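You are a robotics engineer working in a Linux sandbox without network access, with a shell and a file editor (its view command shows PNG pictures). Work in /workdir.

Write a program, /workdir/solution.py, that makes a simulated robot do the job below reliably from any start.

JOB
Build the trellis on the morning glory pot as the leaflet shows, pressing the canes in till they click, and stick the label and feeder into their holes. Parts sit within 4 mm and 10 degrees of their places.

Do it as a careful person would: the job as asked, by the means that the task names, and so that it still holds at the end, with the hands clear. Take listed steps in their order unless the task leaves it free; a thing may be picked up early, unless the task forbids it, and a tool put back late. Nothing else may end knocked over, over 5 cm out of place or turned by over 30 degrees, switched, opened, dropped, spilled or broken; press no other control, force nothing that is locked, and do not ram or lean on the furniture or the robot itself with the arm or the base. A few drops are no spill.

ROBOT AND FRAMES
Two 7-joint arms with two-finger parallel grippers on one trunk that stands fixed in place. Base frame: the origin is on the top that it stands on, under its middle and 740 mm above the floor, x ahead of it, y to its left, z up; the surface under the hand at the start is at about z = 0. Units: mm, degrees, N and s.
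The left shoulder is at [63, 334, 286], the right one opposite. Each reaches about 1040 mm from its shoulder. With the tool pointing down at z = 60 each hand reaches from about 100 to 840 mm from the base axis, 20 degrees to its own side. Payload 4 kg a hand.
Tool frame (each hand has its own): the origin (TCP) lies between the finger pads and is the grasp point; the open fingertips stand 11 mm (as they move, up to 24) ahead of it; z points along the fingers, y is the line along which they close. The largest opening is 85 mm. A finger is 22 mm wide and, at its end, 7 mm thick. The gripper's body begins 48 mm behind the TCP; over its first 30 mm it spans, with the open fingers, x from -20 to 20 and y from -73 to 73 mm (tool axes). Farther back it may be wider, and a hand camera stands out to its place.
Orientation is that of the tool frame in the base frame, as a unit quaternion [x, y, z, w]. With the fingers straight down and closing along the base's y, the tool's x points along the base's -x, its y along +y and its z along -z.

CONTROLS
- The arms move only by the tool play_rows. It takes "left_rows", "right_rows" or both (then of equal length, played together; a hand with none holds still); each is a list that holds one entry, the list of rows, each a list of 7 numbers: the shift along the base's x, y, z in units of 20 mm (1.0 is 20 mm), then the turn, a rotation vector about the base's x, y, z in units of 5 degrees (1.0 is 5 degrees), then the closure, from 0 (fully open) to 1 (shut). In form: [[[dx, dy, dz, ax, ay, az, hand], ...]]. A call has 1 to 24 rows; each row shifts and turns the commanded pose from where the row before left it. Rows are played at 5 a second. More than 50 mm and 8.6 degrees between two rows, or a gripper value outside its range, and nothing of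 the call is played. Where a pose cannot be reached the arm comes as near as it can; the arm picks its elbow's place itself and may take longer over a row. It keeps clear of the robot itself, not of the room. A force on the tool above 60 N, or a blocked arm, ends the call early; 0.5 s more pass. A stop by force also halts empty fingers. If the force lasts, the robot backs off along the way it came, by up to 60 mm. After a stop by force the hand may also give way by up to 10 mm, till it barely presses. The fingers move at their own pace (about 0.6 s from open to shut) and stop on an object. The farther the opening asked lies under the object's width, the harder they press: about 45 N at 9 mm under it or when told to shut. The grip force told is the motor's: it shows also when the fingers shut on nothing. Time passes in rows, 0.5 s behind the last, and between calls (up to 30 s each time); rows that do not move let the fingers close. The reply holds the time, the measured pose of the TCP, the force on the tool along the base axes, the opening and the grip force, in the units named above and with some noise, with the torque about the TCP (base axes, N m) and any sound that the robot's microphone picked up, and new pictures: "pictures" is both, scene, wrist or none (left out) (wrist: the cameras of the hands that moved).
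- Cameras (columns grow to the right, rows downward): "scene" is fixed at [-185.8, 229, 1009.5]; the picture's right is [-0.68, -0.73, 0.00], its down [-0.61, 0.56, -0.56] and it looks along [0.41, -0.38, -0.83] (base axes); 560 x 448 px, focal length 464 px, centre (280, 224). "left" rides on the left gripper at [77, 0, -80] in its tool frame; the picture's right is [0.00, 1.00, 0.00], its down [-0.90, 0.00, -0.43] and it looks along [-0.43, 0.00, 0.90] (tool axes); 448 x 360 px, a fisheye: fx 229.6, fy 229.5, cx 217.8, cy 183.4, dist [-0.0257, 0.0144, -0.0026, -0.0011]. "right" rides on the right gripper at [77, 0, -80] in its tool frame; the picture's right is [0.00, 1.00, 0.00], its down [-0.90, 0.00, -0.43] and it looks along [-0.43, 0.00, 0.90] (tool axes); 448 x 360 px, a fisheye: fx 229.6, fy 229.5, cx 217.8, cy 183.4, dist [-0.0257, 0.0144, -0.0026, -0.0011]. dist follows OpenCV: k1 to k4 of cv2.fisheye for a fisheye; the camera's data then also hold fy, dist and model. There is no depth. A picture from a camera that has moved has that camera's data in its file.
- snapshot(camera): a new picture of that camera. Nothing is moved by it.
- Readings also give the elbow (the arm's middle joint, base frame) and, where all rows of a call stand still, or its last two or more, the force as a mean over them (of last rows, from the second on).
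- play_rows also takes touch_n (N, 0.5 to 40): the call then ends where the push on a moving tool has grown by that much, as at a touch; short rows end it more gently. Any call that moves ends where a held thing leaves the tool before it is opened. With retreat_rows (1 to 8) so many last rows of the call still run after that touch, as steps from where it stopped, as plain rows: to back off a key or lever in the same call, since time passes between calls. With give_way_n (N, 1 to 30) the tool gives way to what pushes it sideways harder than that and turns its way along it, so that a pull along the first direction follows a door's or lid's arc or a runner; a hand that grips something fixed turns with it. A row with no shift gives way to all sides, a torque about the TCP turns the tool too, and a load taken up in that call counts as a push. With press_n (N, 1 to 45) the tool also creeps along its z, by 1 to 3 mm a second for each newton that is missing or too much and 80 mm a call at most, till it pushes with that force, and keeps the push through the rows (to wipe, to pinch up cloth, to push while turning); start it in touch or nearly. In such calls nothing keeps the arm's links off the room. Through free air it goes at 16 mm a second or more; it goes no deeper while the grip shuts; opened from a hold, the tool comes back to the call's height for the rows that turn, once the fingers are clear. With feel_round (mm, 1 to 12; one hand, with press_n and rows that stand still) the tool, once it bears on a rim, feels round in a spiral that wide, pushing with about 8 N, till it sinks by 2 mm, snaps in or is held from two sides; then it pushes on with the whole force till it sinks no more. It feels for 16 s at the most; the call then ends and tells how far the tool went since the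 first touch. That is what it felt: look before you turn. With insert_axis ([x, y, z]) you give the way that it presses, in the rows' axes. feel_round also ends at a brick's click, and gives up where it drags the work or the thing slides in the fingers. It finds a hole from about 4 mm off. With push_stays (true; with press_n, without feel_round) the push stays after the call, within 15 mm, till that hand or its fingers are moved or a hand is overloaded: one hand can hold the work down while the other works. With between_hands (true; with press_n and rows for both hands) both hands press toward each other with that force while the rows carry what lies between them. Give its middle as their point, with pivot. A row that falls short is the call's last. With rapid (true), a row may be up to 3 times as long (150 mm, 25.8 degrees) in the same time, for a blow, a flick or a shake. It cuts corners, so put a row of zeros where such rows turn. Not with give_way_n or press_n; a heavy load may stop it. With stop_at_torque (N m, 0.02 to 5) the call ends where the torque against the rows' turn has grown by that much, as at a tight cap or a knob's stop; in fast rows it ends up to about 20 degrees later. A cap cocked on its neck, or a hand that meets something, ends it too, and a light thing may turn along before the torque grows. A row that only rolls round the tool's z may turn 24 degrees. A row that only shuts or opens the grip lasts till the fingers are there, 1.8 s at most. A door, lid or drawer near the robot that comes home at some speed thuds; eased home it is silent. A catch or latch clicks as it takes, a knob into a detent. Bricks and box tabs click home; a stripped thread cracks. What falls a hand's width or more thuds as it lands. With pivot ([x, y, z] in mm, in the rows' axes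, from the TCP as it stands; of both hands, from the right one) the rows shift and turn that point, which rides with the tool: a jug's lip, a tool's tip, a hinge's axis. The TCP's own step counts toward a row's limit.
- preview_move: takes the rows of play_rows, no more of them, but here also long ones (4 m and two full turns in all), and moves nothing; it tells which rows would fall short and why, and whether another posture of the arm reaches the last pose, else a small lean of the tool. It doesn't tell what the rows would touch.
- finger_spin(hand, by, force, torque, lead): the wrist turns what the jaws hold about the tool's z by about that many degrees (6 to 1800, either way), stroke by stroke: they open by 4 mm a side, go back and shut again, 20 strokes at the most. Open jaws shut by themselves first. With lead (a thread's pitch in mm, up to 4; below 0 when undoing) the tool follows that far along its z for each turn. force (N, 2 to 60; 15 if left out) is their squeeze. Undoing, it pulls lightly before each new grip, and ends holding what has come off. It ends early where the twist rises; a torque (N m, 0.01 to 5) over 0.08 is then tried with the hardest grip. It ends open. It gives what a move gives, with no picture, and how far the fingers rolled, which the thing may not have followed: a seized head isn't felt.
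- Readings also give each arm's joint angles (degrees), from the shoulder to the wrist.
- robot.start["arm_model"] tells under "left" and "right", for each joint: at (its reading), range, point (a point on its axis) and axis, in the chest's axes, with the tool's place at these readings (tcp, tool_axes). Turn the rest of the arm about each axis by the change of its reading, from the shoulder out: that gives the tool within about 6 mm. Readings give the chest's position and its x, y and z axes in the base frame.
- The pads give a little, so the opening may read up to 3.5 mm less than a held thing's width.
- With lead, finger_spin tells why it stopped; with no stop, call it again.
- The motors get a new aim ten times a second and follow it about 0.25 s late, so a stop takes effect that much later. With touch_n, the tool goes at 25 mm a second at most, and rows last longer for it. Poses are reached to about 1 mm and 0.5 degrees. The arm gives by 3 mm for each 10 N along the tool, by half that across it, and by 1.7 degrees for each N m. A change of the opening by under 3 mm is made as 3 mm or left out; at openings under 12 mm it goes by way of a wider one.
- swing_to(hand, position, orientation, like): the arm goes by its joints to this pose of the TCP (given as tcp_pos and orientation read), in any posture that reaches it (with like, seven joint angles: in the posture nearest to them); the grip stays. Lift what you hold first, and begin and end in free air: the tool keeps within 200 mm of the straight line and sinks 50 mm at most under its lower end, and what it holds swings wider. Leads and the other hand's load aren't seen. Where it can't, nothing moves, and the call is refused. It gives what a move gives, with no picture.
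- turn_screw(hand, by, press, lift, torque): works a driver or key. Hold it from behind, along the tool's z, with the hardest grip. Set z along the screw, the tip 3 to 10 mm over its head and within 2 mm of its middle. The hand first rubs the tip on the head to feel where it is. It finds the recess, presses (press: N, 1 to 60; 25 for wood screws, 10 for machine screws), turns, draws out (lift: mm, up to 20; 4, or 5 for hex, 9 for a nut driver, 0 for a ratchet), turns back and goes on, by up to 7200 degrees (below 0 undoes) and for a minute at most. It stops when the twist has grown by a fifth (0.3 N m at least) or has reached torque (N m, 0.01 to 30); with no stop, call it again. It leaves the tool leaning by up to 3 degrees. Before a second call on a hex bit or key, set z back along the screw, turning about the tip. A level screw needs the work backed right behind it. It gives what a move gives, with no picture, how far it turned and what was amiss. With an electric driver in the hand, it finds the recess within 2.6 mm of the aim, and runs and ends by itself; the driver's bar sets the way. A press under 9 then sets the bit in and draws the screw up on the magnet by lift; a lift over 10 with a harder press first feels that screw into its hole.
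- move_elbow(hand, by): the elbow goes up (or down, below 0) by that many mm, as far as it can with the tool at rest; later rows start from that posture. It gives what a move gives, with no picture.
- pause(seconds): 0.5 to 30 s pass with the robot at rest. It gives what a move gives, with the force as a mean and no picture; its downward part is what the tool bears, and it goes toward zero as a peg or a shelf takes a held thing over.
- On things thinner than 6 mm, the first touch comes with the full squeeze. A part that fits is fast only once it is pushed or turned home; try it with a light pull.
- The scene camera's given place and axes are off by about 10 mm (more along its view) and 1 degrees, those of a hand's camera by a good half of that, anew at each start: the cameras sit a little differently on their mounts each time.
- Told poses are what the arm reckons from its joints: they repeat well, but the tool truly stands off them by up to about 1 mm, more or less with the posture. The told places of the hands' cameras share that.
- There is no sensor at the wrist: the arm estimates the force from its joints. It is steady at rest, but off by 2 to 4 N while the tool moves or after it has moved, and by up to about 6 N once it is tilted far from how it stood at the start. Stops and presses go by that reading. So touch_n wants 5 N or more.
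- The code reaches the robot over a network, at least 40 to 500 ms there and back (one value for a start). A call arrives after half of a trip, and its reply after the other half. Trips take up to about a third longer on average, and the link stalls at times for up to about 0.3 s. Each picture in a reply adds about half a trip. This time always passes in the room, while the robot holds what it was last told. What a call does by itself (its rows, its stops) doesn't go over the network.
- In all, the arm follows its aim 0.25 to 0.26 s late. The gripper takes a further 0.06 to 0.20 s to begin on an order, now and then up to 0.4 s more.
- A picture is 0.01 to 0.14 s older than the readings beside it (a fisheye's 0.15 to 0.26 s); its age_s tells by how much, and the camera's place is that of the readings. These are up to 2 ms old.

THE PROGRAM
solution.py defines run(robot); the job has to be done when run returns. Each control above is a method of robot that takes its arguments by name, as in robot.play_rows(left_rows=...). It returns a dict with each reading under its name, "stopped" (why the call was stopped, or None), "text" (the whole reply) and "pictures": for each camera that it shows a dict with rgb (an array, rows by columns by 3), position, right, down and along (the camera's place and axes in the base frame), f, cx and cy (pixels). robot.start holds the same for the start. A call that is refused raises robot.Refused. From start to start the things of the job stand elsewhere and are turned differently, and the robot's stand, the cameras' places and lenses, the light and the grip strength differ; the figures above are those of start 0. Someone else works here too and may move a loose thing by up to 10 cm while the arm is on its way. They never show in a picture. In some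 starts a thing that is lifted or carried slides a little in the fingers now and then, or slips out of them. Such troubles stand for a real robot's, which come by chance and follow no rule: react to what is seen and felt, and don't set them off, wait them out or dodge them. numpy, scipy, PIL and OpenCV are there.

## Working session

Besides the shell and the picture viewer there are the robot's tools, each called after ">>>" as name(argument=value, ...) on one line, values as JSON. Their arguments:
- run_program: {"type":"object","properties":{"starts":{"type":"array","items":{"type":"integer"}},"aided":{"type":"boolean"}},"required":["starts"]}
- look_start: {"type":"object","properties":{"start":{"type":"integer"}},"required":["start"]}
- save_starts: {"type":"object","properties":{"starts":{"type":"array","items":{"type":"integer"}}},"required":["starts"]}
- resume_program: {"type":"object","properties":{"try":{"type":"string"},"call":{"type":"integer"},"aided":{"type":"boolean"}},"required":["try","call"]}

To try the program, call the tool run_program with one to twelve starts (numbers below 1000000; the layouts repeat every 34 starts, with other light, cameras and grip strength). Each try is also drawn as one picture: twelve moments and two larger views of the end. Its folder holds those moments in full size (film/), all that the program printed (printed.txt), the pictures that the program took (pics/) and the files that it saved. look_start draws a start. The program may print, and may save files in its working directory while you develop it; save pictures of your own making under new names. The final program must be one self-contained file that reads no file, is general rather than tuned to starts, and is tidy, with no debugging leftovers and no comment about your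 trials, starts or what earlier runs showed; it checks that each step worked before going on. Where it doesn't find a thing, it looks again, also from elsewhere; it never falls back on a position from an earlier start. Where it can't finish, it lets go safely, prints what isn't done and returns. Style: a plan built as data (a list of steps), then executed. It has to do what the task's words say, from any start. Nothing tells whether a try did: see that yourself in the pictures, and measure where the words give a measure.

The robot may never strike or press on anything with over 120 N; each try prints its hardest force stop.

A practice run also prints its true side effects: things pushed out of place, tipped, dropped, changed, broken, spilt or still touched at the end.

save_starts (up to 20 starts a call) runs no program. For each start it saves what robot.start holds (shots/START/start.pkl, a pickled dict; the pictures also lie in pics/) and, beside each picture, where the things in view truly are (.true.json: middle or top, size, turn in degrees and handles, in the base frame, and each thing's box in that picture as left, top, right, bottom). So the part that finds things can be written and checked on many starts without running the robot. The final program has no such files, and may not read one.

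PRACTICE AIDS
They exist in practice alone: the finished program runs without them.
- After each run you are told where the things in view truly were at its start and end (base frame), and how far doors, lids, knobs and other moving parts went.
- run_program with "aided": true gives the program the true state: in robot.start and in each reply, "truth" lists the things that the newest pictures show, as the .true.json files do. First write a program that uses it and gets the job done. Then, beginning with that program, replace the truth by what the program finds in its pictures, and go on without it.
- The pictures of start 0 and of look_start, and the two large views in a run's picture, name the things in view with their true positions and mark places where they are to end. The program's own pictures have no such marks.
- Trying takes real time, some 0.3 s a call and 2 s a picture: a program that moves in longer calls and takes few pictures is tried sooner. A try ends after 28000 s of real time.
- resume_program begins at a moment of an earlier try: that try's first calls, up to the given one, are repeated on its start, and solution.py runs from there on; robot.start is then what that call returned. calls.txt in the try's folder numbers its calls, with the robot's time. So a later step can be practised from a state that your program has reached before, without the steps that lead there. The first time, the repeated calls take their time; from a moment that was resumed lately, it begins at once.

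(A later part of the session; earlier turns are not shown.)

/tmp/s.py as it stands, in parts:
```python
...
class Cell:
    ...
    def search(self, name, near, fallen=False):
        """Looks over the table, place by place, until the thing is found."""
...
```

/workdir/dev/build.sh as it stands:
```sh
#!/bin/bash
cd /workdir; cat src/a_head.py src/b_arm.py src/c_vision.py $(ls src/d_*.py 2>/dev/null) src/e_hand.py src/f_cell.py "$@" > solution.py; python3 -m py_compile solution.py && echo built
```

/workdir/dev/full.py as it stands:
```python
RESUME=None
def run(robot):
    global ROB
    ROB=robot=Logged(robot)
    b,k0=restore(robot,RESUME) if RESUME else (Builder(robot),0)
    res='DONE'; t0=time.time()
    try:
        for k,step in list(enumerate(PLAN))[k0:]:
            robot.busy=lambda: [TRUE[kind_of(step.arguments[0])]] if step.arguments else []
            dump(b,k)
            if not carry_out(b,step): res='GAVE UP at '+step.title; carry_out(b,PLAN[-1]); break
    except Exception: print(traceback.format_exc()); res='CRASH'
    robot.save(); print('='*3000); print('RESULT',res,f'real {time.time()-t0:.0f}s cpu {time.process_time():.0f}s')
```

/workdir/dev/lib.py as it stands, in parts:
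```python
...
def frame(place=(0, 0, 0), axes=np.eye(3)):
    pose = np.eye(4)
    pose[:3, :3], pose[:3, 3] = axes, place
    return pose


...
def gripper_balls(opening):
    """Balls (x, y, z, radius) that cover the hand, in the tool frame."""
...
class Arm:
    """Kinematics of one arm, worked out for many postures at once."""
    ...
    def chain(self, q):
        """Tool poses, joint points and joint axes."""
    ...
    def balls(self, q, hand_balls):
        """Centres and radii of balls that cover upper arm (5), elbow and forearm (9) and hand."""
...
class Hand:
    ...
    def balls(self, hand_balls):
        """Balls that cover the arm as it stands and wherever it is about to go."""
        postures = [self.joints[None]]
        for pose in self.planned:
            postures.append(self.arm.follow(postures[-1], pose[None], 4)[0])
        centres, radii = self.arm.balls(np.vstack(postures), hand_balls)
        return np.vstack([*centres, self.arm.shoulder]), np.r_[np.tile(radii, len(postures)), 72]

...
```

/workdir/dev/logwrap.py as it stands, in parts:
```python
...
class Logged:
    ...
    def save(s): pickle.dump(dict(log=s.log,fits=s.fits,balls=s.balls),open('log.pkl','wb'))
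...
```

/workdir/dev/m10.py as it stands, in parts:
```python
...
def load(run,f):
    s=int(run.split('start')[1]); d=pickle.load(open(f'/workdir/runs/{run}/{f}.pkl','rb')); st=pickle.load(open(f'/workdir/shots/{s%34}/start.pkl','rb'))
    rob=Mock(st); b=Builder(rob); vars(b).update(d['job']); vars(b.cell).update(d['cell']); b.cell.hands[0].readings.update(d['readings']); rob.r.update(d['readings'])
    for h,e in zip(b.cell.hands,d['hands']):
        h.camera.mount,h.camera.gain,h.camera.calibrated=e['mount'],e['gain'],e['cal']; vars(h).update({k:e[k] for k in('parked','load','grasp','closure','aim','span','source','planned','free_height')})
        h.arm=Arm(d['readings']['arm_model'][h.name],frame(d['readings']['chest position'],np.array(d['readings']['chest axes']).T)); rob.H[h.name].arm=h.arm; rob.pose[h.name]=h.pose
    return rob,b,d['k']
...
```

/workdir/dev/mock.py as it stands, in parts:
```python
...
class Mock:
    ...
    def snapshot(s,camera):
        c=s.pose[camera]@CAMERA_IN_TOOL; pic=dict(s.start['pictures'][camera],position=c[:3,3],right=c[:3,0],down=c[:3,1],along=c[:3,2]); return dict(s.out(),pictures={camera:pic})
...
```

```bash
cd /workdir; python3 - <<'E'
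for s,(a,b) in {'111':(190,330),'105':(70,200)}.items():
    L=[l.split() for l in open(f'runs/040_start{s}/calls.txt')]
    t=[float(l[1]) for l in L]
    print(s,' '.join(f"{L[i][0]}{L[i][3][:2]}{t[i]-t[i-1]:.1f}" for i in range(a,b)))
E
dev/build.sh src/g_job.py dev/logwrap.py dev/full.py; cat dev/sum.sh dev/show.sh
```

```text
111 191pl1.9 192pl1.2 193pl1.2 194pl1.3 195pl1.2 196pl1.3 197pl1.2 198pl0.8 199pl1.1 200pl1.6 201sw2.9 202sw2.0 203sw2.8 204sw2.0 205sw3.9 206sw2.5 207sw2.2 208pa1.1 209sn0.2 210sw5.0 211sw2.5 212sw2.4 213pl1.4 214sw2.4 215sw2.4 216sw2.6 217sw2.5 218pl3.4 219pa1.2 220sn0.1 221pl1.2 222pl0.9 223pl2.2 224pl1.3 225pl1.8 226pl1.4 227sw3.2 228sw2.7 229sw3.4 230pl2.0 231pl1.4 232sw4.8 233sw3.0 234pa1.2 235sn0.1 236sw4.5 237sw1.9 238sw2.8 239sw2.3 240sw1.6 241sw1.7 242pa1.2 243sn0.1 244pl1.0 245pl0.8 246pl0.9 247pl0.8 248pa1.2 249pl2.5 250pl2.2 251pl0.8 252pl1.1 253pl0.8 254pl0.9 255pl1.1 256pa1.1 257pl2.8 258pl2.0 259pl0.9 260pl1.0 261pl1.0 262pl0.8 263pl0.9 264pa1.1 265pl2.6 266pl2.0 267pl0.8 268pl1.1 269pl0.8 270pl0.9 271pl0.8 272pa1.1 273pl2.3 274pl2.2 275pl0.8 276pl1.1 277pl0.8 278pl0.9 279pl0.8 280pa1.1 281pl2.8 282pl2.0 283pl0.8 284pl1.0 285pl0.9 286pl0.8 287pl0.9 288pa1.1 289pl2.6 290pl2.1 291pl0.8 292pl1.1 293pl0.8 294pl0.8 295pl1.0 296pa1.2 297pl2.4 298pl2.2 299pl0.8 300pl1.1 301pl0.8 302pl0.8 303pl1.0 304pa1.2 305pl2.5 306pl2.0 307pl0.9 308pl1.1 309pl0.8 310pl0.9 311pl0.8 312pa1.1 313pl2.7 314pl2.1 315pl0.8 316pl1.1 317pl0.9 318pl0.8 319pl0.9 320pa1.1 321pl2.7 322pl2.1 323pl1.0 324pa1.1 325pl0.8 326pl2.3 327pa1.1 328sw3.8 329sw2.3 330sw1.6
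105 71sn0.1 72pa1.3 73sn0.2 74pl1.3 75pl0.8 76pl1.1 77pl0.9 78pa1.1 79pl2.7 80pl1.6 81pl1.2 82pl1.6 83pl1.1 84pl0.9 85pl0.9 86pl0.9 87pa1.2 88pl2.7 89pl1.5 90pl1.2 91pl1.7 92pl1.0 93pl0.9 94pl0.9 95pl0.8 96pa1.2 97pl2.7 98pl1.6 99pl1.2 100pl1.7 101pl1.0 102pl0.9 103pl0.9 104pl0.9 105pa1.1 106pl2.7 107pl1.5 108pl1.2 109pl1.7 110pl1.1 111pl0.9 112pl0.8 113pl0.9 114pa1.2 115pl1.6 116pl1.6 117pl0.9 118pl1.1 119pl0.8 120pl0.9 121pl0.9 122pa1.1 123pl1.7 124pl1.5 125pl0.8 126pl1.2 127pl0.9 128pl0.9 129pl0.9 130pa1.2 131pl2.7 132pl1.5 133pl1.2 134pl1.6 135pl1.1 136pl1.1 137pl0.9 138pl0.8 139pa1.2 140pl2.7 141pl1.6 142pl1.1 143pl1.7 144pl1.1 145pl1.1 146pl0.9 147pl0.9 148pa1.2 149pl1.6 150pl1.5 151pl0.9 152pl1.1 153pl0.9 154pl0.9 155pl0.9 156pa1.1 157pl1.7 158pl4.1 159pl1.4 160pl1.3 161pl1.6 162pa1.3 163pa1.2 164pl0.9 165pl2.1 166sw3.1 167sw1.9 168sw2.4 169sw2.5 170sw2.5 171sw2.0 172sw1.6 173pl2.1 174pl0.9 175sw3.9 176sw3.3 177sw2.7 178sw2.8 179pa1.2 180sn0.2 181sw3.8 182sw2.8 183sw3.2 184sw2.5 185pa1.2 186sn0.1 187pa1.3 188sn0.2 189pl1.4 190pl0.9 191pl0.9 192pl0.8 193pa1.2 194pl2.7 195pl2.0 196pl1.2 197pl1.2 198pl1.3 199pl1.3 200pl0.9
built
#!/bin/sh
# compact summary of runs: troubles, slides, pecks
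for d in "$@"; do echo "#### $d"; awk '
/^=== step/{st=$3; next}
/measure (label|feeder|cane|yellow|red)/{ s=$0; sub(/.*moved \[ */,"",s); sub(/\].*/,"",s); n=split(s,a," "); m=sqrt(a[1]^2+a[2]^2+a[3]^2); r=sqrt(a[4]^2+a[5]^2+a[6]^2); if(r>2||m>6) printf "  s%s slide %s %s %.0fmm %.0fdeg\n",st,$3,$5,m,r; next}
/stopped in row.*force on the tool changed/{t[st]++}
/MOVED/{ if(mv++<6) print "  s" st substr($0,1,110); next}
/left the tool|passed its limit|thud/{ s=$0; sub(/F\[.*w[0-9.]*\/[0-9.-]*/,"",s); print "  s" st substr(s,1,150); next}
/^  eyes/{print "  s" st $0; next}
/^[a-z].*: /{print "  s" st " " substr($0,index($0,": ")+2); next}
/^RESULT|^Traceback|Error/{print}
END{printf "  touches"; for(i=1;i<=10;i++) printf " %d",t[i]; print ""}' /workdir/runs/$d/printed.txt; done
#!/bin/sh
cut -c1-${2:-200} /workdir/runs/$1/printed.txt | grep -v "^   #[0-9]* \(snap\|t[0-9.]* [a-z_]* [lr] [^[]*p\[[^]]*\] F\[[^]]*\] w[0-9./-]* $\)" | awk '/^  bear/{gsub(/\. /," ");gsub(/\.\]/,"]");gsub(/ +/," ");printf "%s |",substr($0,6);next}{print}'
```

>>> run_program(starts=[105,111], aided=true)

```text
start 105: the program ran to its end; ended at 1063 s after 572 calls; force stops 0; side effects: none; picture: runs/041_start105/film.png
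truly, at the start (base frame, mm): yellow hoop middle [177.0, -683.0, 6.0], turned 108.0 degrees; red hoop middle [562.0, -1010.0, 6.0], turned 139.0 degrees; plant label middle [547.0, -748.0, 51.0], turned -116.0 degrees; plant feeder middle [520.0, -803.0, 62.0], turned -116.0 degrees; green cane middle [210.0, -346.0, 17.0], turned -172.0 degrees; green cane middle [251.0, -340.0, 17.0], turned 8.0 degrees; green cane middle [295.0, -334.0, 17.0], turned 8.0 degrees; green cane middle [338.0, -327.0, 17.0], turned 8.0 degrees; morning glory pot middle [405.0, -610.0, 106.0], turned -90.0 degrees; trellis leaflet middle [598.0, -263.0, 133.0], turned -77.0 degrees; label block middle [534.0, -775.0, 18.0], turned -116.0 degrees; folded green shorts middle [325.0, 218.0, 24.0], turned -89.0 degrees; folded grey shorts middle [319.0, 209.0, 8.0], turned -91.0 degrees; cane rest middle [274.0, -339.0, 8.0], turned -82.0 degrees
truly, at the end (base frame, mm): yellow hoop middle [405.0, -609.0, 226.0], turned 89.0 degrees; red hoop middle [405.0, -609.0, 346.0], turned 179.0 degrees; plant label middle [363.0, -588.0, 115.0], turned -90.0 degrees; plant feeder middle [381.0, -644.0, 126.0], turned -91.0 degrees; green cane middle [338.0, -675.0, 223.0], turned 0.0 degrees; green cane middle [473.0, -544.0, 223.0], turned 58.0 degrees; green cane middle [340.0, -542.0, 223.0], turned 57.0 degrees; green cane middle [471.0, -677.0, 223.0], turned 26.0 degrees
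================================================================================================================================================================================================================================================================================================================================================================================================================================================================================================================================================================================================================================================================================================================================================================================================================================================================================================================================================================================================================================================================================================================================================================================================================================================================================================================================================================================================================================================================================================================================================================================================================================================================================================================================================================================================================================================================================================================================================================================================================================================================================================================================================================================================================================================================================================================================================================================================================================================================================================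====================================================================
RESULT DONE real 1506s cpu 77s

start 111: the program ran to its end; ended at 1075 s after 579 calls; force stops 0; side effects: none; picture: runs/041_start111/film.png
truly, at the start (base frame, mm): yellow hoop middle [146.0, -654.0, 6.0], turned -46.0 degrees; red hoop middle [584.0, -800.0, 6.0], turned 26.0 degrees; plant label middle [484.0, -556.0, 51.0], turned -77.0 degrees; plant feeder middle [497.0, -617.0, 62.0], turned -77.0 degrees; green cane middle [151.0, -176.0, 17.0], turned -172.0 degrees; green cane middle [193.0, -171.0, 17.0], turned 8.0 degrees; green cane middle [237.0, -165.0, 17.0], turned 8.0 degrees; green cane middle [280.0, -159.0, 17.0], turned 8.0 degrees; trellis leaflet middle [600.0, -79.0, 133.0], turned -85.0 degrees; morning glory pot middle [405.0, -410.0, 106.0], turned -90.0 degrees; label block middle [490.0, -586.0, 18.0], turned -77.0 degrees; cane rest middle [216.0, -170.0, 8.0], turned -82.0 degrees
truly, at the end (base frame, mm): yellow hoop middle [406.0, -410.0, 226.0], turned -90.0 degrees; red hoop middle [405.0, -410.0, 346.0], turned 90.0 degrees; plant label middle [363.0, -390.0, 115.0], turned -90.0 degrees; plant feeder middle [381.0, -446.0, 126.0], turned 54.0 degrees; green cane middle [339.0, -344.0, 223.0], turned -104.0 degrees; green cane middle [472.0, -344.0, 223.0], turned -61.0 degrees; green cane middle [339.0, -477.0, 223.0], turned 58.0 degrees; green cane middle [472.0, -477.0, 223.0], turned 70.0 degrees
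================================================================================================================================================================================================================================================================================================================================================================================================================================================================================================================================================================================================================================================================================================================================================================================================================================================================================================================================================================================================================================================================================================================================================================================================================================================================================================================================================================================================================================================================================================================================================================================================================================================================================================================================================================================================================================================================================================================================================================================================================================================================================================================================================================================================================================================================================================================================================================================================================================================================================================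====================================================================
RESULT DONE real 1525s cpu 92s
```

```bash
cd /workdir; cat > solution.py <<'E'
def run(robot):
    s=robot.start
    for k,v in s.items():
        if k.startswith(('left_','right_')) and 'elbow' not in k: print(k,v)
    print(s.get('text','')[-400:])
    for c in ('left','right','scene'):
        r=robot.snapshot(camera=c)
        for a in r['truth']:
            if a['name'] in('morning glory pot','plant label','plant feeder') or a['name']=='green cane' and a['centre'][2]>100: print(c,a['name'],a['centre'],a['yaw'],a['tilt'])
E
ls runs/040_start111/pics | sed -n 1,60p | grep png | tr '\n' ' '
```

```text
000_left.png 000_right.png 000_scene.png 006_left.png 013_left.png 021_left.png 028_left.png 037_right.png 042_right.png 048_right.png 054_right.png 062_right.png 070_right.png 094_left.png 100_left.png 102_right.png 117_left.png 130_right.png 136_right.png 158_left.png 163_left.png 165_right.png 181_left.png 190_right.png 196_right.png 216_left.png 221_left.png 248_right.png 260_left.png 277_right.png 
```

>>> resume_program(try="040_start111", call=250, aided=true)

```text
start 111: the program ran to its end; ended at 520 s after 3 calls; force stops 0; side effects: mg cane3 is still touched; picture: runs/042_start111/film.png
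truly, at the start (base frame, mm): yellow hoop middle [146.0, -654.0, 6.0], turned -46.0 degrees; red hoop middle [584.0, -800.0, 6.0], turned 26.0 degrees; plant label middle [484.0, -556.0, 51.0], turned -77.0 degrees; plant feeder middle [497.0, -617.0, 62.0], turned -77.0 degrees; green cane middle [151.0, -176.0, 17.0], turned -172.0 degrees; green cane middle [193.0, -171.0, 17.0], turned 8.0 degrees; green cane middle [237.0, -165.0, 17.0], turned 8.0 degrees; green cane middle [280.0, -159.0, 17.0], turned 8.0 degrees; trellis leaflet middle [600.0, -79.0, 133.0], turned -85.0 degrees; morning glory pot middle [405.0, -410.0, 106.0], turned -90.0 degrees; label block middle [490.0, -586.0, 18.0], turned -77.0 degrees; cane rest middle [216.0, -170.0, 8.0], turned -82.0 degrees
truly, at the end (base frame, mm): yellow hoop middle [146.0, -654.0, 6.0], turned -46.0 degrees; red hoop middle [584.0, -800.0, 6.0], turned 26.0 degrees; plant label middle [363.0, -390.0, 115.0], turned -90.0 degrees; plant feeder middle [381.0, -446.0, 126.0], turned 53.0 degrees; green cane middle [151.0, -176.0, 17.0], turned -172.0 degrees; green cane middle [192.0, -170.0, 17.0], turned 8.0 degrees; green cane middle [471.0, -343.0, 231.0], turned -61.0 degrees; green cane middle [472.0, -476.0, 223.0], turned 70.0 degrees; morning glory pot middle [405.0, -410.0, 106.0], turned -90.0 degrees; label block middle [491.0, -586.0, 18.0], turned -77.0 degrees; trellis leaflet middle [600.0, -79.0, 133.0], turned -85.0 degrees; cane rest middle [215.0, -170.0, 8.0], turned -82.0 degrees
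left_tcp_pos [466.6, -325.2, 290.7]
left_orientation [0.559, -0.433, 0.559, 0.432]
left_contact_force [2.0, 0.2, 0.3]
left_wrist_torque [0.18, -0.12, 0.01]
left_grip_width 10.3
left_finger_force 48.9
left_joint angles [45.7, 49.5, -2.1, 98.9, 32.7, -61.5, -15.0]
right_tcp_pos [488.5, -372.6, 261.5]
right_orientation [0.848, -0.489, -0.178, -0.102]
right_contact_force [-4.6, 0.7, 0.4]
right_wrist_torque [-0.06, -0.47, -0.27]
right_grip_width 84.9
right_finger_force 0.1
right_joint angles [-30.6, 33.1, -23.2, 77.4, -5.7, 87.1, -49.8]
-0.102]
right_contact_force: [-4.6, 0.7, 0.4]
right_wrist_torque: [-0.06, -0.47, -0.27]
right_grip_width: 84.9
right_finger_force: 0.1
right_joint angles: [-30.6, 33.1, -23.2, 77.4, -5.7, 87.1, -49.8]
right_elbow: [253.0, -451.1, 640.0]
left joints allow a turn about the tool's z of: [320.0, -350.0]
chest position: [-0.1, -0.0, 285.9]
chest axes: [[1.0, 0.0, 0.0], [0.0, 1.0, 0.0], [0.0, 0.0, 1.0]]
left plant label [363.0, -390.0, 115.0] -90.0 0
left plant feeder [381.0, -446.0, 126.0] 53.0 0
left green cane [471.0, -343.0, 231.0] -61.0 0
left green cane [472.0, -476.0, 223.0] 70.0 0
left morning glory pot [405.0, -410.0, 106.0] -90.0 0
right plant label [363.0, -390.0, 115.0] -90.0 0
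right plant feeder [381.0, -446.0, 126.0] 53.0 0
right green cane [471.0, -343.0, 231.0] -61.0 0
right green cane [472.0, -476.0, 223.0] 70.0 0
right morning glory pot [405.0, -410.0, 106.0] -90.0 0
scene plant label [363.0, -390.0, 115.0] -90.0 0
scene plant feeder [381.0, -446.0, 126.0] 53.0 0
scene green cane [471.0, -343.0, 231.0] -61.0 0
scene green cane [472.0, -476.0, 223.0] 70.0 0
scene morning glory pot [405.0, -410.0, 106.0] -90.0 0
```

>>> resume_program(try="040_start105", call=81, aided=true)

```text
start 105: the program ran to its end; ended at 174 s after 3 calls; force stops 0; side effects: mg label is still touched; picture: runs/043_start105/film.png
truly, at the start (base frame, mm): yellow hoop middle [177.0, -683.0, 6.0], turned 108.0 degrees; red hoop middle [562.0, -1010.0, 6.0], turned 139.0 degrees; plant label middle [547.0, -748.0, 51.0], turned -116.0 degrees; plant feeder middle [520.0, -803.0, 62.0], turned -116.0 degrees; green cane middle [210.0, -346.0, 17.0], turned -172.0 degrees; green cane middle [251.0, -340.0, 17.0], turned 8.0 degrees; green cane middle [295.0, -334.0, 17.0], turned 8.0 degrees; green cane middle [338.0, -327.0, 17.0], turned 8.0 degrees; morning glory pot middle [405.0, -610.0, 106.0], turned -90.0 degrees; trellis leaflet middle [598.0, -263.0, 133.0], turned -77.0 degrees; label block middle [534.0, -775.0, 18.0], turned -116.0 degrees; folded green shorts middle [325.0, 218.0, 24.0], turned -89.0 degrees; folded grey shorts middle [319.0, 209.0, 8.0], turned -91.0 degrees; cane rest middle [274.0, -339.0, 8.0], turned -82.0 degrees
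truly, at the end (base frame, mm): yellow hoop middle [177.0, -683.0, 6.0], turned 108.0 degrees; red hoop middle [562.0, -1010.0, 6.0], turned 139.0 degrees; plant label middle [364.0, -589.0, 115.0], turned -90.0 degrees; plant feeder middle [520.0, -803.0, 62.0], turned -116.0 degrees; green cane middle [210.0, -346.0, 17.0], turned -172.0 degrees; green cane middle [251.0, -340.0, 17.0], turned 8.0 degrees; green cane middle [295.0, -334.0, 17.0], turned 8.0 degrees; green cane middle [338.0, -327.0, 17.0], turned 8.0 degrees; morning glory pot middle [405.0, -609.0, 106.0], turned -90.0 degrees; cane rest middle [274.0, -339.0, 8.0], turned -82.0 degrees; label block middle [534.0, -775.0, 18.0], turned -116.0 degrees; trellis leaflet middle [598.0, -263.0, 133.0], turned -77.0 degrees
left_tcp_pos [364.8, -466.7, 130.1]
left_orientation [-0.536, 0.537, -0.462, -0.46]
left_contact_force [4.5, 0.3, -1.4]
left_wrist_torque [-0.32, 0.26, -0.74]
left_grip_width 85.3
left_finger_force 0.1
left_joint angles [56.6, 69.8, -2.8, 74.6, 42.2, -51.2, -21.0]
right_tcp_pos [364.4, -582.4, 175.1]
right_orientation [0.689, -0.682, 0.173, 0.175]
right_contact_force [-1.3, -2.0, 1.2]
right_wrist_torque [0.06, -0.02, 0.14]
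right_grip_width 3.1
right_finger_force 49.0
right_joint angles [-52.5, 22.6, -42.7, 122.4, 59.6, 52.0, -120.0]
22.6, -42.7, 122.4, 59.6, 52.0, -120.0]
right_elbow: [151.1, -459.0, 676.1]
right joints allow a turn about the tool's z of: [60.0, -310.0]
chest position: [0.1, -0.1, 285.7]
chest axes: [[1.0, 0.0, 0.0], [0.0, 1.0, 0.0], [0.0, 0.0, 1.0]]
stopped in row 3 (right hand): the force on the tool changed by as much as was asked; the commanded pose now lies on the row's line, as far along as the tool got
left plant label [364.0, -589.0, 115.0] -90.0 1
left plant feeder [520.0, -803.0, 62.0] -116.0 2
left morning glory pot [405.0, -609.0, 106.0] -90.0 0
right plant label [364.0, -589.0, 115.0] -90.0 1
right plant feeder [520.0, -803.0, 62.0] -116.0 2
right morning glory pot [405.0, -609.0, 106.0] -90.0 0
scene plant label [364.0, -589.0, 115.0] -90.0 1
scene plant feeder [520.0, -803.0, 62.0] -116.0 2
scene morning glory pot [405.0, -609.0, 106.0] -90.0 0
```

```bash
cd /workdir; cat > solution.py <<'E'
def run(robot):
    s=robot.start
    print([l for l in s.get('text','').split('\n') if not l.startswith(('chest','left_j','right_j','left_e','right_e','left_w','right_w'))])
    for c in ('scene',):
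        r=robot.snapshot(camera=c)
        for a in r['truth']:
            if a['name'] in('morning glory pot','plant label') or a['name']=='green cane' and a['centre'][2]>100: print(c,a['name'],a['centre'],a['yaw'],a['tilt'])
E
ls runs/040_start105/pics | sed -n 1,50p | grep png | tr '\n' ' '
```

```text
000_left.png 000_right.png 000_scene.png 008_left.png 013_left.png 019_left.png 025_left.png 035_right.png 040_right.png 045_right.png 051_right.png 057_right.png 064_right.png 088_left.png 092_left.png 094_right.png 213_left.png 220_left.png 222_right.png 239_left.png 250_right.png 256_right.png 274_left.png 277_left.png 279_right.png 
```

>>> resume_program(try="040_start111", call=250, aided=true)

```text
start 111: the program ran to its end; ended at 519 s after 1 calls; force stops 0; side effects: mg cane3 is still touched; picture: runs/044_start111/film.png
truly, at the start (base frame, mm): yellow hoop middle [146.0, -654.0, 6.0], turned -46.0 degrees; red hoop middle [584.0, -800.0, 6.0], turned 26.0 degrees; plant label middle [484.0, -556.0, 51.0], turned -77.0 degrees; plant feeder middle [497.0, -617.0, 62.0], turned -77.0 degrees; green cane middle [151.0, -176.0, 17.0], turned -172.0 degrees; green cane middle [193.0, -171.0, 17.0], turned 8.0 degrees; green cane middle [237.0, -165.0, 17.0], turned 8.0 degrees; green cane middle [280.0, -159.0, 17.0], turned 8.0 degrees; trellis leaflet middle [600.0, -79.0, 133.0], turned -85.0 degrees; morning glory pot middle [405.0, -410.0, 106.0], turned -90.0 degrees; label block middle [490.0, -586.0, 18.0], turned -77.0 degrees; cane rest middle [216.0, -170.0, 8.0], turned -82.0 degrees
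truly, at the end (base frame, mm): yellow hoop middle [146.0, -654.0, 6.0], turned -46.0 degrees; red hoop middle [584.0, -800.0, 6.0], turned 26.0 degrees; plant label middle [363.0, -390.0, 115.0], turned -90.0 degrees; plant feeder middle [381.0, -446.0, 126.0], turned 53.0 degrees; green cane middle [151.0, -176.0, 17.0], turned -172.0 degrees; green cane middle [192.0, -170.0, 17.0], turned 8.0 degrees; green cane middle [471.0, -343.0, 231.0], turned -61.0 degrees; green cane middle [472.0, -476.0, 223.0], turned 70.0 degrees; morning glory pot middle [405.0, -410.0, 106.0], turned -90.0 degrees; label block middle [491.0, -586.0, 18.0], turned -77.0 degrees; trellis leaflet middle [600.0, -79.0, 133.0], turned -85.0 degrees; cane rest middle [215.0, -170.0, 8.0], turned -82.0 degrees
['time: 519.1', 'left_tcp_pos: [466.6, -325.2, 290.7]', 'left_orientation: [0.559, -0.433, 0.559, 0.432]', 'left_contact_force: [2.0, 0.2, 0.3]', 'left_grip_width: 10.3', 'left_finger_force: 48.9', 'right_tcp_pos: [488.5, -372.6, 261.5]', 'right_orientation: [0.848, -0.489, -0.178, -0.102]', 'right_contact_force: [-4.6, 0.7, 0.4]', 'right_grip_width: 84.9', 'right_finger_force: 0.1', "left joints allow a turn about the tool's z of: [320.0, -350.0]"]
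scene plant label [363.0, -390.0, 115.0] -90.0 0
scene green cane [471.0, -343.0, 231.0] -61.0 0
scene green cane [472.0, -476.0, 223.0] 70.0 0
scene morning glory pot [405.0, -410.0, 106.0] -90.0 0
```

>>> resume_program(try="040_start105", call=73, aided=true)

```text
start 105: the program ran to its end; ended at 163 s after 1 calls; force stops 0; side effects: mg label is still touched; picture: runs/045_start105/film.png
truly, at the start (base frame, mm): yellow hoop middle [177.0, -683.0, 6.0], turned 108.0 degrees; red hoop middle [562.0, -1010.0, 6.0], turned 139.0 degrees; plant label middle [547.0, -748.0, 51.0], turned -116.0 degrees; plant feeder middle [520.0, -803.0, 62.0], turned -116.0 degrees; green cane middle [210.0, -346.0, 17.0], turned -172.0 degrees; green cane middle [251.0, -340.0, 17.0], turned 8.0 degrees; green cane middle [295.0, -334.0, 17.0], turned 8.0 degrees; green cane middle [338.0, -327.0, 17.0], turned 8.0 degrees; morning glory pot middle [405.0, -610.0, 106.0], turned -90.0 degrees; trellis leaflet middle [598.0, -263.0, 133.0], turned -77.0 degrees; label block middle [534.0, -775.0, 18.0], turned -116.0 degrees; folded green shorts middle [325.0, 218.0, 24.0], turned -89.0 degrees; folded grey shorts middle [319.0, 209.0, 8.0], turned -91.0 degrees; cane rest middle [274.0, -339.0, 8.0], turned -82.0 degrees
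truly, at the end (base frame, mm): yellow hoop middle [177.0, -683.0, 6.0], turned 108.0 degrees; red hoop middle [562.0, -1010.0, 6.0], turned 139.0 degrees; plant label middle [363.0, -591.0, 141.0], turned -90.0 degrees; plant feeder middle [520.0, -803.0, 62.0], turned -116.0 degrees; green cane middle [210.0, -346.0, 17.0], turned -172.0 degrees; green cane middle [251.0, -340.0, 17.0], turned 8.0 degrees; green cane middle [295.0, -334.0, 17.0], turned 8.0 degrees; green cane middle [338.0, -327.0, 17.0], turned 8.0 degrees; morning glory pot middle [405.0, -610.0, 106.0], turned -90.0 degrees; cane rest middle [274.0, -339.0, 8.0], turned -82.0 degrees; trellis leaflet middle [598.0, -263.0, 133.0], turned -77.0 degrees; label block middle [534.0, -775.0, 18.0], turned -116.0 degrees
['taken']
scene plant label [363.0, -591.0, 141.0] -90.0 0
scene morning glory pot [405.0, -610.0, 106.0] -90.0 0
```

```bash
cd /workdir; export OMP_NUM_THREADS=1 OPENBLAS_NUM_THREADS=1; cat dev/plain.sh; sh dev/plain.sh; cd dev; cat > /tmp/t1.py <<'E'
import sys; sys.path.insert(0,'/workdir/dev')
from lib import *
import pickle
st=pickle.load(open('/workdir/shots/9/start.pkl','rb'))
chest=frame(st['chest position'],np.array(st['chest axes']).T)
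L,R=[Arm(st['arm_model'][n],chest) for n in('left','right')]
ql=np.array([[45.7,49.5,-2.1,98.9,32.7,-61.5,-15.0]]); qr=np.array([[-30.6,33.1,-23.2,77.4,-5.7,87.1,-49.8]])
print(L.chain(ql)[0][0][:3,3],R.chain(qr)[0][0][:3,3])
a,ra=L.balls(ql,gripper_balls(10)); b,rb=R.balls(qr,gripper_balls(85))
d=np.linalg.norm(a[0][:,None]-b[0],axis=2)-ra[:,None]-rb
for k in np.argsort(d.ravel())[:8]:
    i,j=np.unravel_index(k,d.shape); print(i,j,d[i,j].round(1),gripper_balls(10)[i-14] if i>13 else '',gripper_balls(85)[j-14] if j>13 else '')
print('links',d[:14].min(),d[:,:14].min())
E
python3 /tmp/t1.py; python3 - <<'E'
from PIL import Image
ims=[Image.open(f'/workdir/runs/040_start105/pics/{n}.png').convert('RGB') for n in('088_left','092_left','094_right')]
W=Image.new('RGB',(448*3,360))
for i,m in enumerate(ims): W.paste(m,(448*i,0))
W.save('/workdir/v/a.png')
E
```

```text
#!/bin/sh
cd /workdir && cat src/a_head.py src/b_arm.py src/c_vision.py src/d_find.py src/e_hand.py src/f_cell.py src/g_job.py > dev/lib.py && printf '\ndef note(*a): pass\n' >> dev/lib.py
[ 466.96920042 -325.07378525  290.09580353] [ 488.58523748 -372.46605152  261.31644348]
34 35 38.3 [-5.5        -9.         17.90972113  6.        ] [ -5.5 -46.5  -6.    6. ]
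25 19 38.8 [ 5.5        -9.         17.90972113  6.        ] [  0.   0. -75.  27.]
34 36 39.0 [-5.5        -9.         17.90972113  6.        ] [ -5.5 -46.5 -17.    6. ]
34 34 40.0 [-5.5        -9.         17.90972113  6.        ] [ -5.5 -46.5   5.    6. ]
25 36 41.3 [ 5.5        -9.         17.90972113  6.        ] [ -5.5 -46.5 -17.    6. ]
31 32 41.5 [-5.5         9.         17.90972113  6.        ] [-5.5 46.5 -6.   6. ]
31 33 42.6 [-5.5         9.         17.90972113  6.        ] [ -5.5  46.5 -17.    6. ]
31 31 42.7 [-5.5         9.         17.90972113  6.        ] [-5.5 46.5  5.   6. ]
links 295.0248261035562 238.2252521494749
```

View /workdir/v/a.png

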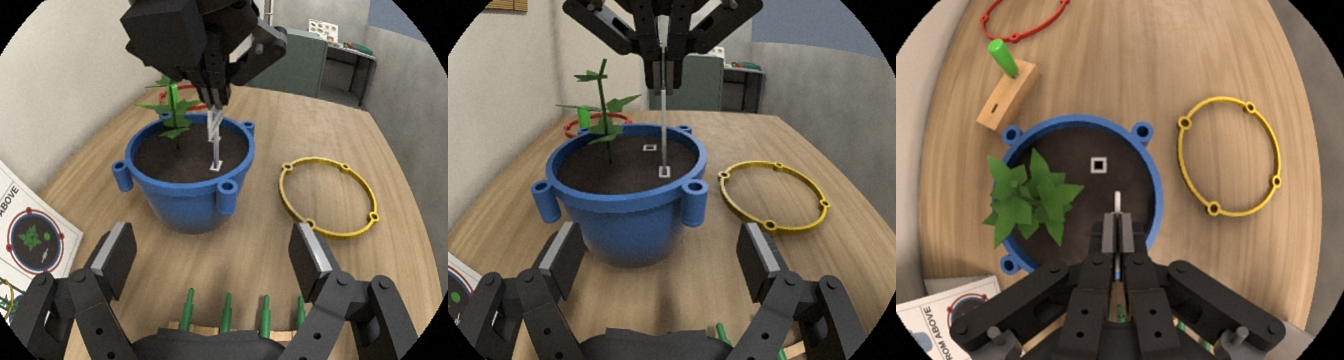

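```bash
cd /workdir; for d in runs/03[0-8]_* runs/041_*; do grep -H "measure \(label\|feeder\|cane\|yellow\|red\)" $d/printed.txt; done | python3 -c "
import sys,re,numpy as np
n=0
for l in sys.stdin:
    m=re.search(r'moved \[([^\]]*)\]',l); v=np.array(m.group(1).split(),float); n+=1
    e=re.search(r'err \[([^\]]*)\]',l); e=np.array(e.group(1).split(),float) if e else np.zeros(3)
    if np.linalg.norm(v[:3])>6 or np.linalg.norm(v[3:])>3 or np.abs(e).max()>3: print(l.split('/')[1],l.split()[3:7],v.round(0),e.round(1))
print(n)"
```

```text
030_start9 ['red', 'sup', '0.93', 'v283'] [ 5.  3. -2.  0.  0.  3.] [-0.3  0.5  0.2]
033_start6 ['label', 'sup', '0.70', 'v151'] [ -1. -20.   5. -16.   0.   0.] [-0.1 -0.3  1.6]
033_start6 ['cane', 'sup', '0.77', 'v110'] [ 6.  0. -0.  0. -2.  0.] [-0.4  1.1  0.4]
034_start0 ['label', 'sup', '0.42', 'v125'] [ 0. 12. -4. 16.  0. -1.] [-0.1  1.2  0.2]
034_start1 ['label', 'sup', '0.57', 'v133'] [-1. 33.  6. 24. -0.  0.] [0.4 0.8 0.4]
034_start1 ['feeder', 'sup', '0.46', 'v109'] [ 6. -4. -1. -2. -3.  0.] [-0.3  0.1  0.2]
034_start1 ['cane', 'sup', '0.91', 'v150'] [ 7. -3.  1. -1. -2. -0.] [-0.9  0.1  0.1]
034_start10 ['feeder', 'sup', '0.44', 'v113'] [14.  1.  1. -1. -8. -0.] [0.1 1.5 0.3]
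034_start10 ['feeder', 'sup', '0.55', 'v121'] [ 20.   2.   8.   1. -14.   0.] [ 0.2  1.8 -0.1]
034_start10 ['yellow', 'sup', '0.72', 'v303'] [-14.   2.   1.   0.   4.  -3.] [-0.4  0.8 -0.2]
034_start10 ['red', 'sup', '0.90', 'v301'] [-5.  2. -1.  0. -0. -4.] [-0.5  0.2  0.8]
034_start15 ['label', 'sup', '0.69', 'v144'] [ -0. -21.   3. -16.  -0.   0.] [0.4 1.  0.5]
034_start15 ['feeder', 'sup', '0.38', 'v112'] [ 2.  3.  7.  4. -1. -0.] [0.2 1.  0.6]
034_start15 ['feeder', 'sup', '0.51', 'v106'] [ 1. -3.  7.  0. -0. -0.] [0.5 0.  0.6]
034_start3 ['label', 'sup', '0.65', 'v102'] [-1. 11.  3.  9.  0. -0.] [-1.  -1.   1.3]
034_start3 ['cane', 'sup', '0.94', 'v102'] [-18.  -1.   2.  -0.   6.   0.] [-2.1 -0.4  1.4]
034_start3 ['cane', 'sup', '0.93', 'v100'] [-7. -0. -0.  0.  3.  0.] [-2.1  0.3  0. ]
034_start3 ['red', 'sup', '0.83', 'v265'] [ 2. -3. -0. -4.  0.  2.] [-0.3 -0.7  0.5]
034_start3 ['red', 'sup', '0.84', 'v255'] [ 1.  2. -9.  8. -4.  0.] [-0.7 -0.9  0.4]
034_start8 ['feeder', 'sup', '0.49', 'v123'] [23. -0. -3.  0. -9.  0.] [-0.4  0.8  0.6]
035_start0 ['cane', 'sup', '.96/.90', 'v152'] [-14.   0.   3.  -0.   4.   0.] [-1.1 -0.   1.1]
035_start0 ['yellow', 'sup', '.95/.65/.62', 'v269'] [ 2.  6. -1.  0. -1. -3.] [0.4 1.3 0.1]
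035_start12 ['feeder', 'sup', '.82/.70/.70', 'v125'] [-4.  2.  7.  0.  0. -0.] [-0.2  0.4  0.6]
035_start12 ['cane', 'sup', '.95/.92', 'v112'] [12. -1.  0. -0. -3. -0.] [-0.4 -0.8  1.5]
035_start12 ['yellow', 'sup', '.85/.70/.64', 'v268'] [ 2.  4. -1. -4.  0. -3.] [-0.2 -1.  -0.2]
035_start12 ['yellow', 'sup', '.86/.71', 'v170'] [ 0. -0.  8.  0. -0. -0.] [ 0.2 -0.3  0.1]
035_start12 ['red', 'sup', '.94/.88', 'v164'] [ 0.  1.  5. -1. -0. -0.] [-0.7  0.1  4.3]
035_start12 ['red', 'sup', '.32/.27/.27', 'v90'] [  1.   0. -12.   3.  -1.   0.] [ 0.9  1.8 11.9]
035_start12 ['red', 'sup', '.28/.27/.24', 'v84'] [  0.   1. -13.   4.  -4.  -1.] [ 1.6  0.7 12.4]
035_start12 ['red', 'sup', '.29/.28/.24', 'v85'] [ 1.  1. -9.  1. -1. -0.] [ 1.   0.4 14.5]
035_start12 ['red', 'sup', '.31/.23/.22', 'v77'] [ 1.  0. -9.  0. -1.  0.] [ 0.5  1.8 15.2]
035_start12 ['red', 'sup', '.33/.30/.19', 'v83'] [ 1.  1. -9.  5. -1. -0.] [ 0.7  0.3 14. ]
035_start12 ['red', 'sup', '.36/.32/.27', 'v101'] [  0.   1. -15.   6.  -2.  -1.] [1.6 0.6 8.3]
035_start12 ['red', 'sup', '.32/.28/.20', 'v82'] [  0.   0. -12.   3.  -2.  -1.] [ 1.4  1.5 10.3]
035_start12 ['red', 'sup', '.27/.24/.21', 'v76'] [  1.  -0. -11.   3.  -2.  -1.] [ 1.5  1.2 11.7]
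035_start12 ['red', 'sup', '.29/.28/.18', 'v77'] [  1.   2. -10.   4.  -1.   0.] [ 0.2  0.  12.9]
035_start15 ['label', 'sup', '.87/.59/.53', 'v128'] [ -1. -16. -14. -12.   1.   0.] [0.3 0.6 0.1]
035_start15 ['feeder', 'sup', '.90/.70/.42', 'v106'] [-4.  4. -1.  2.  2. -0.] [0.4 0.4 0.8]
035_start15 ['cane', 'sup', '.97/.78', 'v103'] [-13.   2.  -1.   0.   4.  -0.] [0.8 0.8 1. ]
035_start15 ['yellow', 'sup', '.90/.68/.66', 'v279'] [ 6. -2. -4. -1. -0. -2.] [0.7 0.4 0.3]
035_start15 ['red', 'sup', '.94/.90/.88', 'v284'] [-6.  2. -0.  0.  0. -3.] [0.6 0.9 0.7]
035_start3 ['label', 'sup', '.77/.76/.74', 'v97'] [-1. -6.  3. -4. -0. -1.] [-0.5 -0.1  1.5]
035_start3 ['yellow', 'sup', '.88/.76/.50', 'v243'] [ 5. -3. -8. -1. -0. -2.] [-0.8 -0.9 -0.2]
035_start3 ['yellow', 'sup', '.82/.66', 'v145'] [-1.  0. -3.  0.  4.  0.] [-1. -1. -0.]
035_start4 ['feeder', 'sup', '.82/.72/.62', 'v117'] [ 4. -3. -4. -4. -8. -0.] [-0.2 -1.2  0.9]
035_start4 ['yellow', 'sup', '.84/.71/.37', 'v218'] [ -3. -15.   1.  -4.   1.  -2.] [ 0.1 -0.9  0.1]
035_start4 ['yellow', 'sup', '.79/.60', 'v132'] [-0. -0. -2. -4.  0.  0.] [-0.2 -0.5 -0. ]
035_start4 ['red', 'sup', '.91/.87/.85', 'v283'] [-4.  5.  1. -0. -0.  4.] [ 0.6 -0.2  0.6]
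035_start7 ['cane', 'sup', '.97/.87', 'v160'] [-17.   1.   2.  -0.   5.   0.] [-1.2 -0.   1. ]
035_start7 ['yellow', 'sup', '.89/.70/.61', 'v270'] [ 2.  5. -1. -4. -0. -3.] [-0.3  0.8 -0.2]
035_start8 ['label', 'sup', '.94/.72/.71', 'v138'] [ 0.  6. -4.  1. -0.  0.] [-0.1  0.7  3.1]
035_start8 ['cane', 'sup', '1/.93', 'v116'] [-10.  -0.   1.  -0.   4.   0.] [-1.1  1.7  0.8]
037_start13 ['feeder', 'sup', '.95/.79', 'v101'] [-7. -1.  5. -1.  3. -0.] [-0.2 -2.1  0.1]
038_start47 ['feeder', 'sup', '.81/.77/.76', 'v127'] [ 5. -7. -1. -4. -2.  0.] [-0.8 -1.   0.7]
038_start47 ['cane', 'sup', '.87/.84', 'v98'] [-14.  -2.  -4.   0.   4.   0.] [-2.6 -0.5 -0.2]
038_start47 ['yellow', 'sup', '.83/.77/.64', 'v292'] [  7.  -3. -11.  -3.  -4.  -2.] [ 0.1 -0.9 -0.1]
038_start47 ['red', 'sup', '.96/.95/.88', 'v303'] [-2.  4. -6.  0.  1.  2.] [-1.1 -0.3  0.3]
038_start50 ['yellow', 'sup', '.84/.74/.74', 'v306'] [-6.  0. -1.  0.  4.  3.] [-0.7  0.2 -0.4]
038_start50 ['yellow', 'sup', '.76/.74', 'v177'] [ 1.  0.  8.  0. -0.  0.] [-0.3 -0.1 -0.6]
038_start52 ['feeder', 'sup', '.80/.72/.42', 'v106'] [-6.  5.  6.  5.  6.  0.] [0.9 0.7 0.7]
038_start52 ['cane', 'sup', '.87/.77', 'v124'] [-0. -0. -4. -0.  0. -0.] [-0.8  0.2 -5.7]
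038_start53 ['yellow', 'sup', '.79/.72', 'v179'] [-1.  1. -1.  4.  0. -0.] [-0.   0.6  0.2]
038_start54 ['feeder', 'sup', '.82/.76/.49', 'v112'] [  1. -10.  -5.  -0.  -1.   0.] [ 0.2 -0.1  0.8]
038_start54 ['yellow', 'sup', '.91/.79/.76', 'v310'] [ 6. -2. -5. -1. -1. -2.] [ 0.3 -0.2 -0. ]
038_start55 ['cane', 'sup', '.97/.95', 'v120'] [-14.  -1.   4.   0.   3.  -0.] [-0.2 -1.1  1.4]
038_start55 ['cane', 'sup', '1/.95', 'v115'] [-7. -2.  2. -0.  1.  0.] [ 0.6 -1.6  0.7]
038_start55 ['yellow', 'sup', '.83/.75/.75', 'v329'] [  7.  -2. -12.  -4.  -6.   1.] [ 1.2  0.4 -0.2]
038_start55 ['yellow', 'sup', '.77/.70', 'v199'] [ 4.  1. -0.  1. -8. -1.] [ 1.  -0.2  0.5]
038_start55 ['red', 'sup', '.95/.95/.90', 'v283'] [-5.  3. -2.  1. -0. -3.] [-0.4 -0.4  0.4]
038_start56 ['cane', 'sup', '1/1', 'v134'] [-7. -0. -2. -0.  2.  0.] [0.2 1.3 0.1]
038_start56 ['cane', 'sup', '1/.96', 'v127'] [-13.  -0.   1.  -0.   4.   0.] [-0.4  1.7  1.2]
038_start56 ['cane', 'sup', '.92/.86', 'v98'] [-10.   1.  -0.   0.   3.   0.] [-0.   0.   0.9]
041_start105 ['cane', 'sup', '1/1', 'v102'] [-6.  0.  0.  0.  2.  0.] [-0.9 -0.7 -0.4]
041_start105 ['cane', 'sup', '1/.96', 'v108'] [-8.  0.  1.  0.  3.  0.] [-1.2  0.   1.3]
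041_start105 ['yellow', 'sup', '.82/.65', 'v151'] [ 0. 12.  2.  8. -0.  0.] [0.4 0.1 0.1]
041_start105 ['yellow', 'sup', '.75/.70', 'v153'] [ 0.  1. -0.  4.  0. -0.] [ 0.1 -0.2 -0. ]
041_start105 ['red', 'sup', '.95/.91/.90', 'v274'] [ 2. -3. -2. -4.  0.  3.] [-0.4 -0.   0.4]
041_start105 ['red', 'sup', '.94/.92', 'v174'] [-1. -0.  6. -0.  4. -0.] [ 0.9 -0.6  1. ]
041_start111 ['label', 'sup', '.91/.75/.65', 'v115'] [ 0. -6.  3. -4. -0.  0.] [ 0.2 -0.3  2.2]
041_start111 ['yellow', 'sup', '.82/.74/.70', 'v286'] [-6. -1. -0.  0.  4. -3.] [-0.1 -0.8 -0.6]
348
```

```bash
cd /workdir/dev; cat lv.py; cat m10.py | head -40; cat mock.py | head -120
```

```text
from ov import *
def views_of(run):
    D=pickle.load(open(f'/workdir/runs/{run}/log.pkl','rb')); out={}
    for n,c,p,t in D['log']:
        if n in D['balls']:
            balls,mount,gain=D['balls'][n]; cam=Camera(); cam.mount,cam.gain=mount,gain; cam.calibrated=not np.allclose(mount,np.eye(4))
            out[n]=(lambda p=p,cam=cam,balls=balls:View(p,cam,balls),t,c)
    return out
def past(view,things,names=('leaflet','pot')):
    b=np.vstack([body_balls(kind_of(n),things[n]) for n in names if n in things]); return view.behind(b[:,:3],b[:,3])
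def lview(o):
    cam=Camera(); cam.mount,cam.gain,cam.calibrated=o['mount'],o['gain'],True
    return past(View(o['p'],cam,o['balls']),o['th'])
def fit_views(run,no):
    D=pickle.load(open(f'/workdir/runs/{run}/log.pkl','rb')); P={n:p for n,c,p,t in D['log']}; n,fn,vs,gs=D['fits'][no]; V=[]
    for m,mount,gain in vs:
        cam=Camera(); cam.mount,cam.gain,cam.calibrated=mount,D['balls'][m][2],True; V.append(View(P[m],cam,D['balls'][m][0]))
    return V,[Guess(k,a,d,h) for k,b,a,d,h in gs],[Guess(k,b,d,h) for k,b,a,d,h in gs]
from mock import *
import glob,re
def load(run,f):
    s=int(run.split('start')[1]); d=pickle.load(open(f'/workdir/runs/{run}/{f}.pkl','rb')); st=pickle.load(open(f'/workdir/shots/{s%34}/start.pkl','rb'))
    rob=Mock(st); b=Builder(rob); vars(b).update(d['job']); vars(b.cell).update(d['cell']); b.cell.hands[0].readings.update(d['readings']); rob.r.update(d['readings'])
    for h,e in zip(b.cell.hands,d['hands']):
        h.camera.mount,h.camera.gain,h.camera.calibrated=e['mount'],e['gain'],e['cal']; vars(h).update({k:e[k] for k in('parked','load','grasp','closure','aim','span','source','planned','free_height')})
        h.arm=Arm(d['readings']['arm_model'][h.name],frame(d['readings']['chest position'],np.array(d['readings']['chest axes']).T)); rob.H[h.name].arm=h.arm; rob.pose[h.name]=h.pose
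    return rob,b,d['k']
def troubles(run): return sorted((f.split('/')[-1][:-4] for f in glob.glob(f'/workdir/runs/{run}/trouble*.pkl')),key=lambda f:int(f[7:]))
def flat(kind,p):
    m=middle(kind,p); return shift(*m[:2])@turn(Z,heading(-p[:2,2]))@lying(kind,{'label':1.5,'feeder':11}[kind])
if __name__=='__main__':
  for s in (10,13,16,17,18):
    run=f'037_start{s}'; done=set()
    for f in troubles(run):
        rob,b,k=load(run,f); c=b.cell
        if k not in(1,2) or k in done: continue
        name,seat=PLAN[k].arguments
        if name not in c.things or any(h.load for h in c.hands): continue
        done.add(k); p=flat(name,c.things[name]); span=50 if k==1 else 22; G=HANDLING[name].grasps[span]
        print(run,name,middle(name,p),'head toward',round(heading(p[:2,2])),'pot',c.things['pot'][:2,3])
        for h in c.hands:
            pk={w for _,w,_ in c.work_space(h,span+20,name).rank([(0,picking(p,g)) for _,g in G],h.joints)}
            sp=c.work_space(h,span+12,name,True); ft=[i for i,(_,g) in enumerate(G) if (k==1 or i in pk) and sp.rank(fitting_options(name,c.things['pot']@seat,g),h.joints,2)]
            ang=lambda I:[round(angle_between(G[i][1][:3,2],-Z)) for i in sorted(I)]
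            print('  ',h.name,'picks',ang(pk),'fits',ang(ft))
import sys; sys.path.insert(0,'/workdir')
import pickle,json,time,numpy as np, lib as S
from lib import *
np.set_printoptions(precision=1,suppress=True,linewidth=200)
class Mock:
    Refused=RuntimeError
    def __init__(s,st):
        s.start=st; s.r={k:v for k,v in st.items() if k!='pictures'}; s.n=0; s.swings=0
        s.H={n:Hand(None,n,dict(s.r)) for n in('left','right')}; s.pose={n:s.H[n].pose for n in s.H}; s.cell=None; s.thick=0; s.minslack=99
    def out(s): s.n+=1; return dict(s.r,stopped=None,text='heard: snap' if s.thick==10 else '')
    def set(s,h,q,p):
        s.pose[h]=p; s.r[h+'_joint angles']=list(q); s.r[h+'_tcp_pos']=list(p[:3,3]); s.r[h+'_orientation']=list(Rotation.from_matrix(p[:3,:3]).as_quat())
    def swing_to(s,hand,position,orientation,like):
        s.swings+=1; s.set(hand,like,frame(position,Rotation.from_quat(orientation).as_matrix())); return s.out()
    def play_rows(s,**k):
        for h in ('left','right'):
            if h+'_rows' not in k: continue
            q=np.array([s.r[h+'_joint angles']]); p=s.pose[h]
            for row in k[h+'_rows'][0]:
                st=np.array(row[:6])*[20,20,20,5,5,5]; assert np.linalg.norm(st[:3])<50 and np.linalg.norm(st[3:])<8.6,st
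                p=frame(p[:3,3]+st[:3],nudge(st)[:3,:3]@p[:3,:3]); q,left=s.H[h].arm.follow(q,p[None],4)
                s.minslack=min(s.minslack,Arm.slack(q)[0]); w=85*(1-row[6])
            s.set(h,q[0],p); s.r[h+'_grip_width']=w if w>1 else s.thick; s.r[h+'_contact_force']=[0,0,0]
        return s.out()
    def pause(s,seconds): return s.out()
    def snapshot(s,camera):
        c=s.pose[camera]@CAMERA_IN_TOOL; pic=dict(s.start['pictures'][camera],position=c[:3,3],right=c[:3,0],down=c[:3,1],along=c[:3,2]); return dict(s.out(),pictures={camera:pic})
def truth(s):
    T=json.load(open(f'/workdir/shots/{s}/truth.json')); t=lambda n:[a for a in T if a['name']==n]; th={}
    a=t('morning glory pot')[0]; th['pot']=[shift(*a['centre'][:2])@turn(Z,a['yaw']+90)]
    for n in('yellow','red'): a=t(n+' hoop')[0]; th[n]=[shift(*a['centre'][:2])@turn(Z,a['yaw'])]
    for n in('label','feeder'): a=t('plant '+n)[0]; th[n]=[shift(*a['centre'][:2],6)@turn(Z,a['yaw']+90)]
    a=t('trellis leaflet')[0]; th['leaflet']=[shift(*a['centre'][:2])@turn(Z,a['yaw']+90)]
    th['cane']=[shift(*a['centre'][:2])@turn(Z,(a['yaw']+90)%180-90+90)@lying('cane',16.5) for a in t('green cane')]
    return th
def fake_fit(views,guesses,*a,**k):
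    for g in guesses: g.shares,g.votes=[1],100
    return guesses
def play(s,verbose=True):
    st=pickle.load(open(f'/workdir/shots/{s}/start.pkl','rb')); th=truth(s); rob=Mock(st); b=Builder(rob); cell=b.cell
    S.fit=fake_fit; S.find=lambda views,kind,near=None,fallen=False: th[kind][(len(cell.seats)-2)%len(th[kind]) if kind=='cane' else 0]
    info=[]; lr=Cell.look_round; cg=Builder.reach_over
    def look_round(self,hand,target,*a,**k):
        V=lr(self,hand,target,*a,**k); W=[v.pose[:3,3]-target for v in V]
        info.append(f"{max(min(a,180-a) for a in [angle_between(u,w) for u in W for w in W]):.0f}/{max(map(np.linalg.norm,W))/10:.0f}"); return V
    def choose(self,name,seat):
        h,g=cg(self,name,seat); k=[i for i,x in enumerate(HANDLING[kind_of(name)].grasps) if x[1] is g][0]; info.append(f'{name[0]}{name[-1]}:{h.name[0].upper()}{k}'); return h,g
    S.note=lambda n,x: info.append(f'P{len(x)}{x[:1]}'.replace(' ','')) if n=='pairs' else None
    Cell.look_round=look_round; Builder.reach_over=choose; t0=time.time()
    try:
        for step in PLAN:
            if step.arguments: rob.thick=HANDLING[kind_of(step.arguments[0])].span
            step.action(b,*step.arguments)
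        res='OK'
    except Trouble as e:
        import traceback; res=f"FAIL {step.title}: {e} @"+">".join(f.name for f in traceback.extract_tb(e.__traceback__)[1:])
    Cell.look_round=lr; Builder.reach_over=cg
    print(s,res,f'calls {rob.n} sw {rob.swings} slack {rob.minslack:.0f} {time.time()-t0:.0f}s',' '.join(info) if verbose else '',flush=True)
if __name__=='__main__':
    for s in map(int,sys.argv[1:]): play(s)
```

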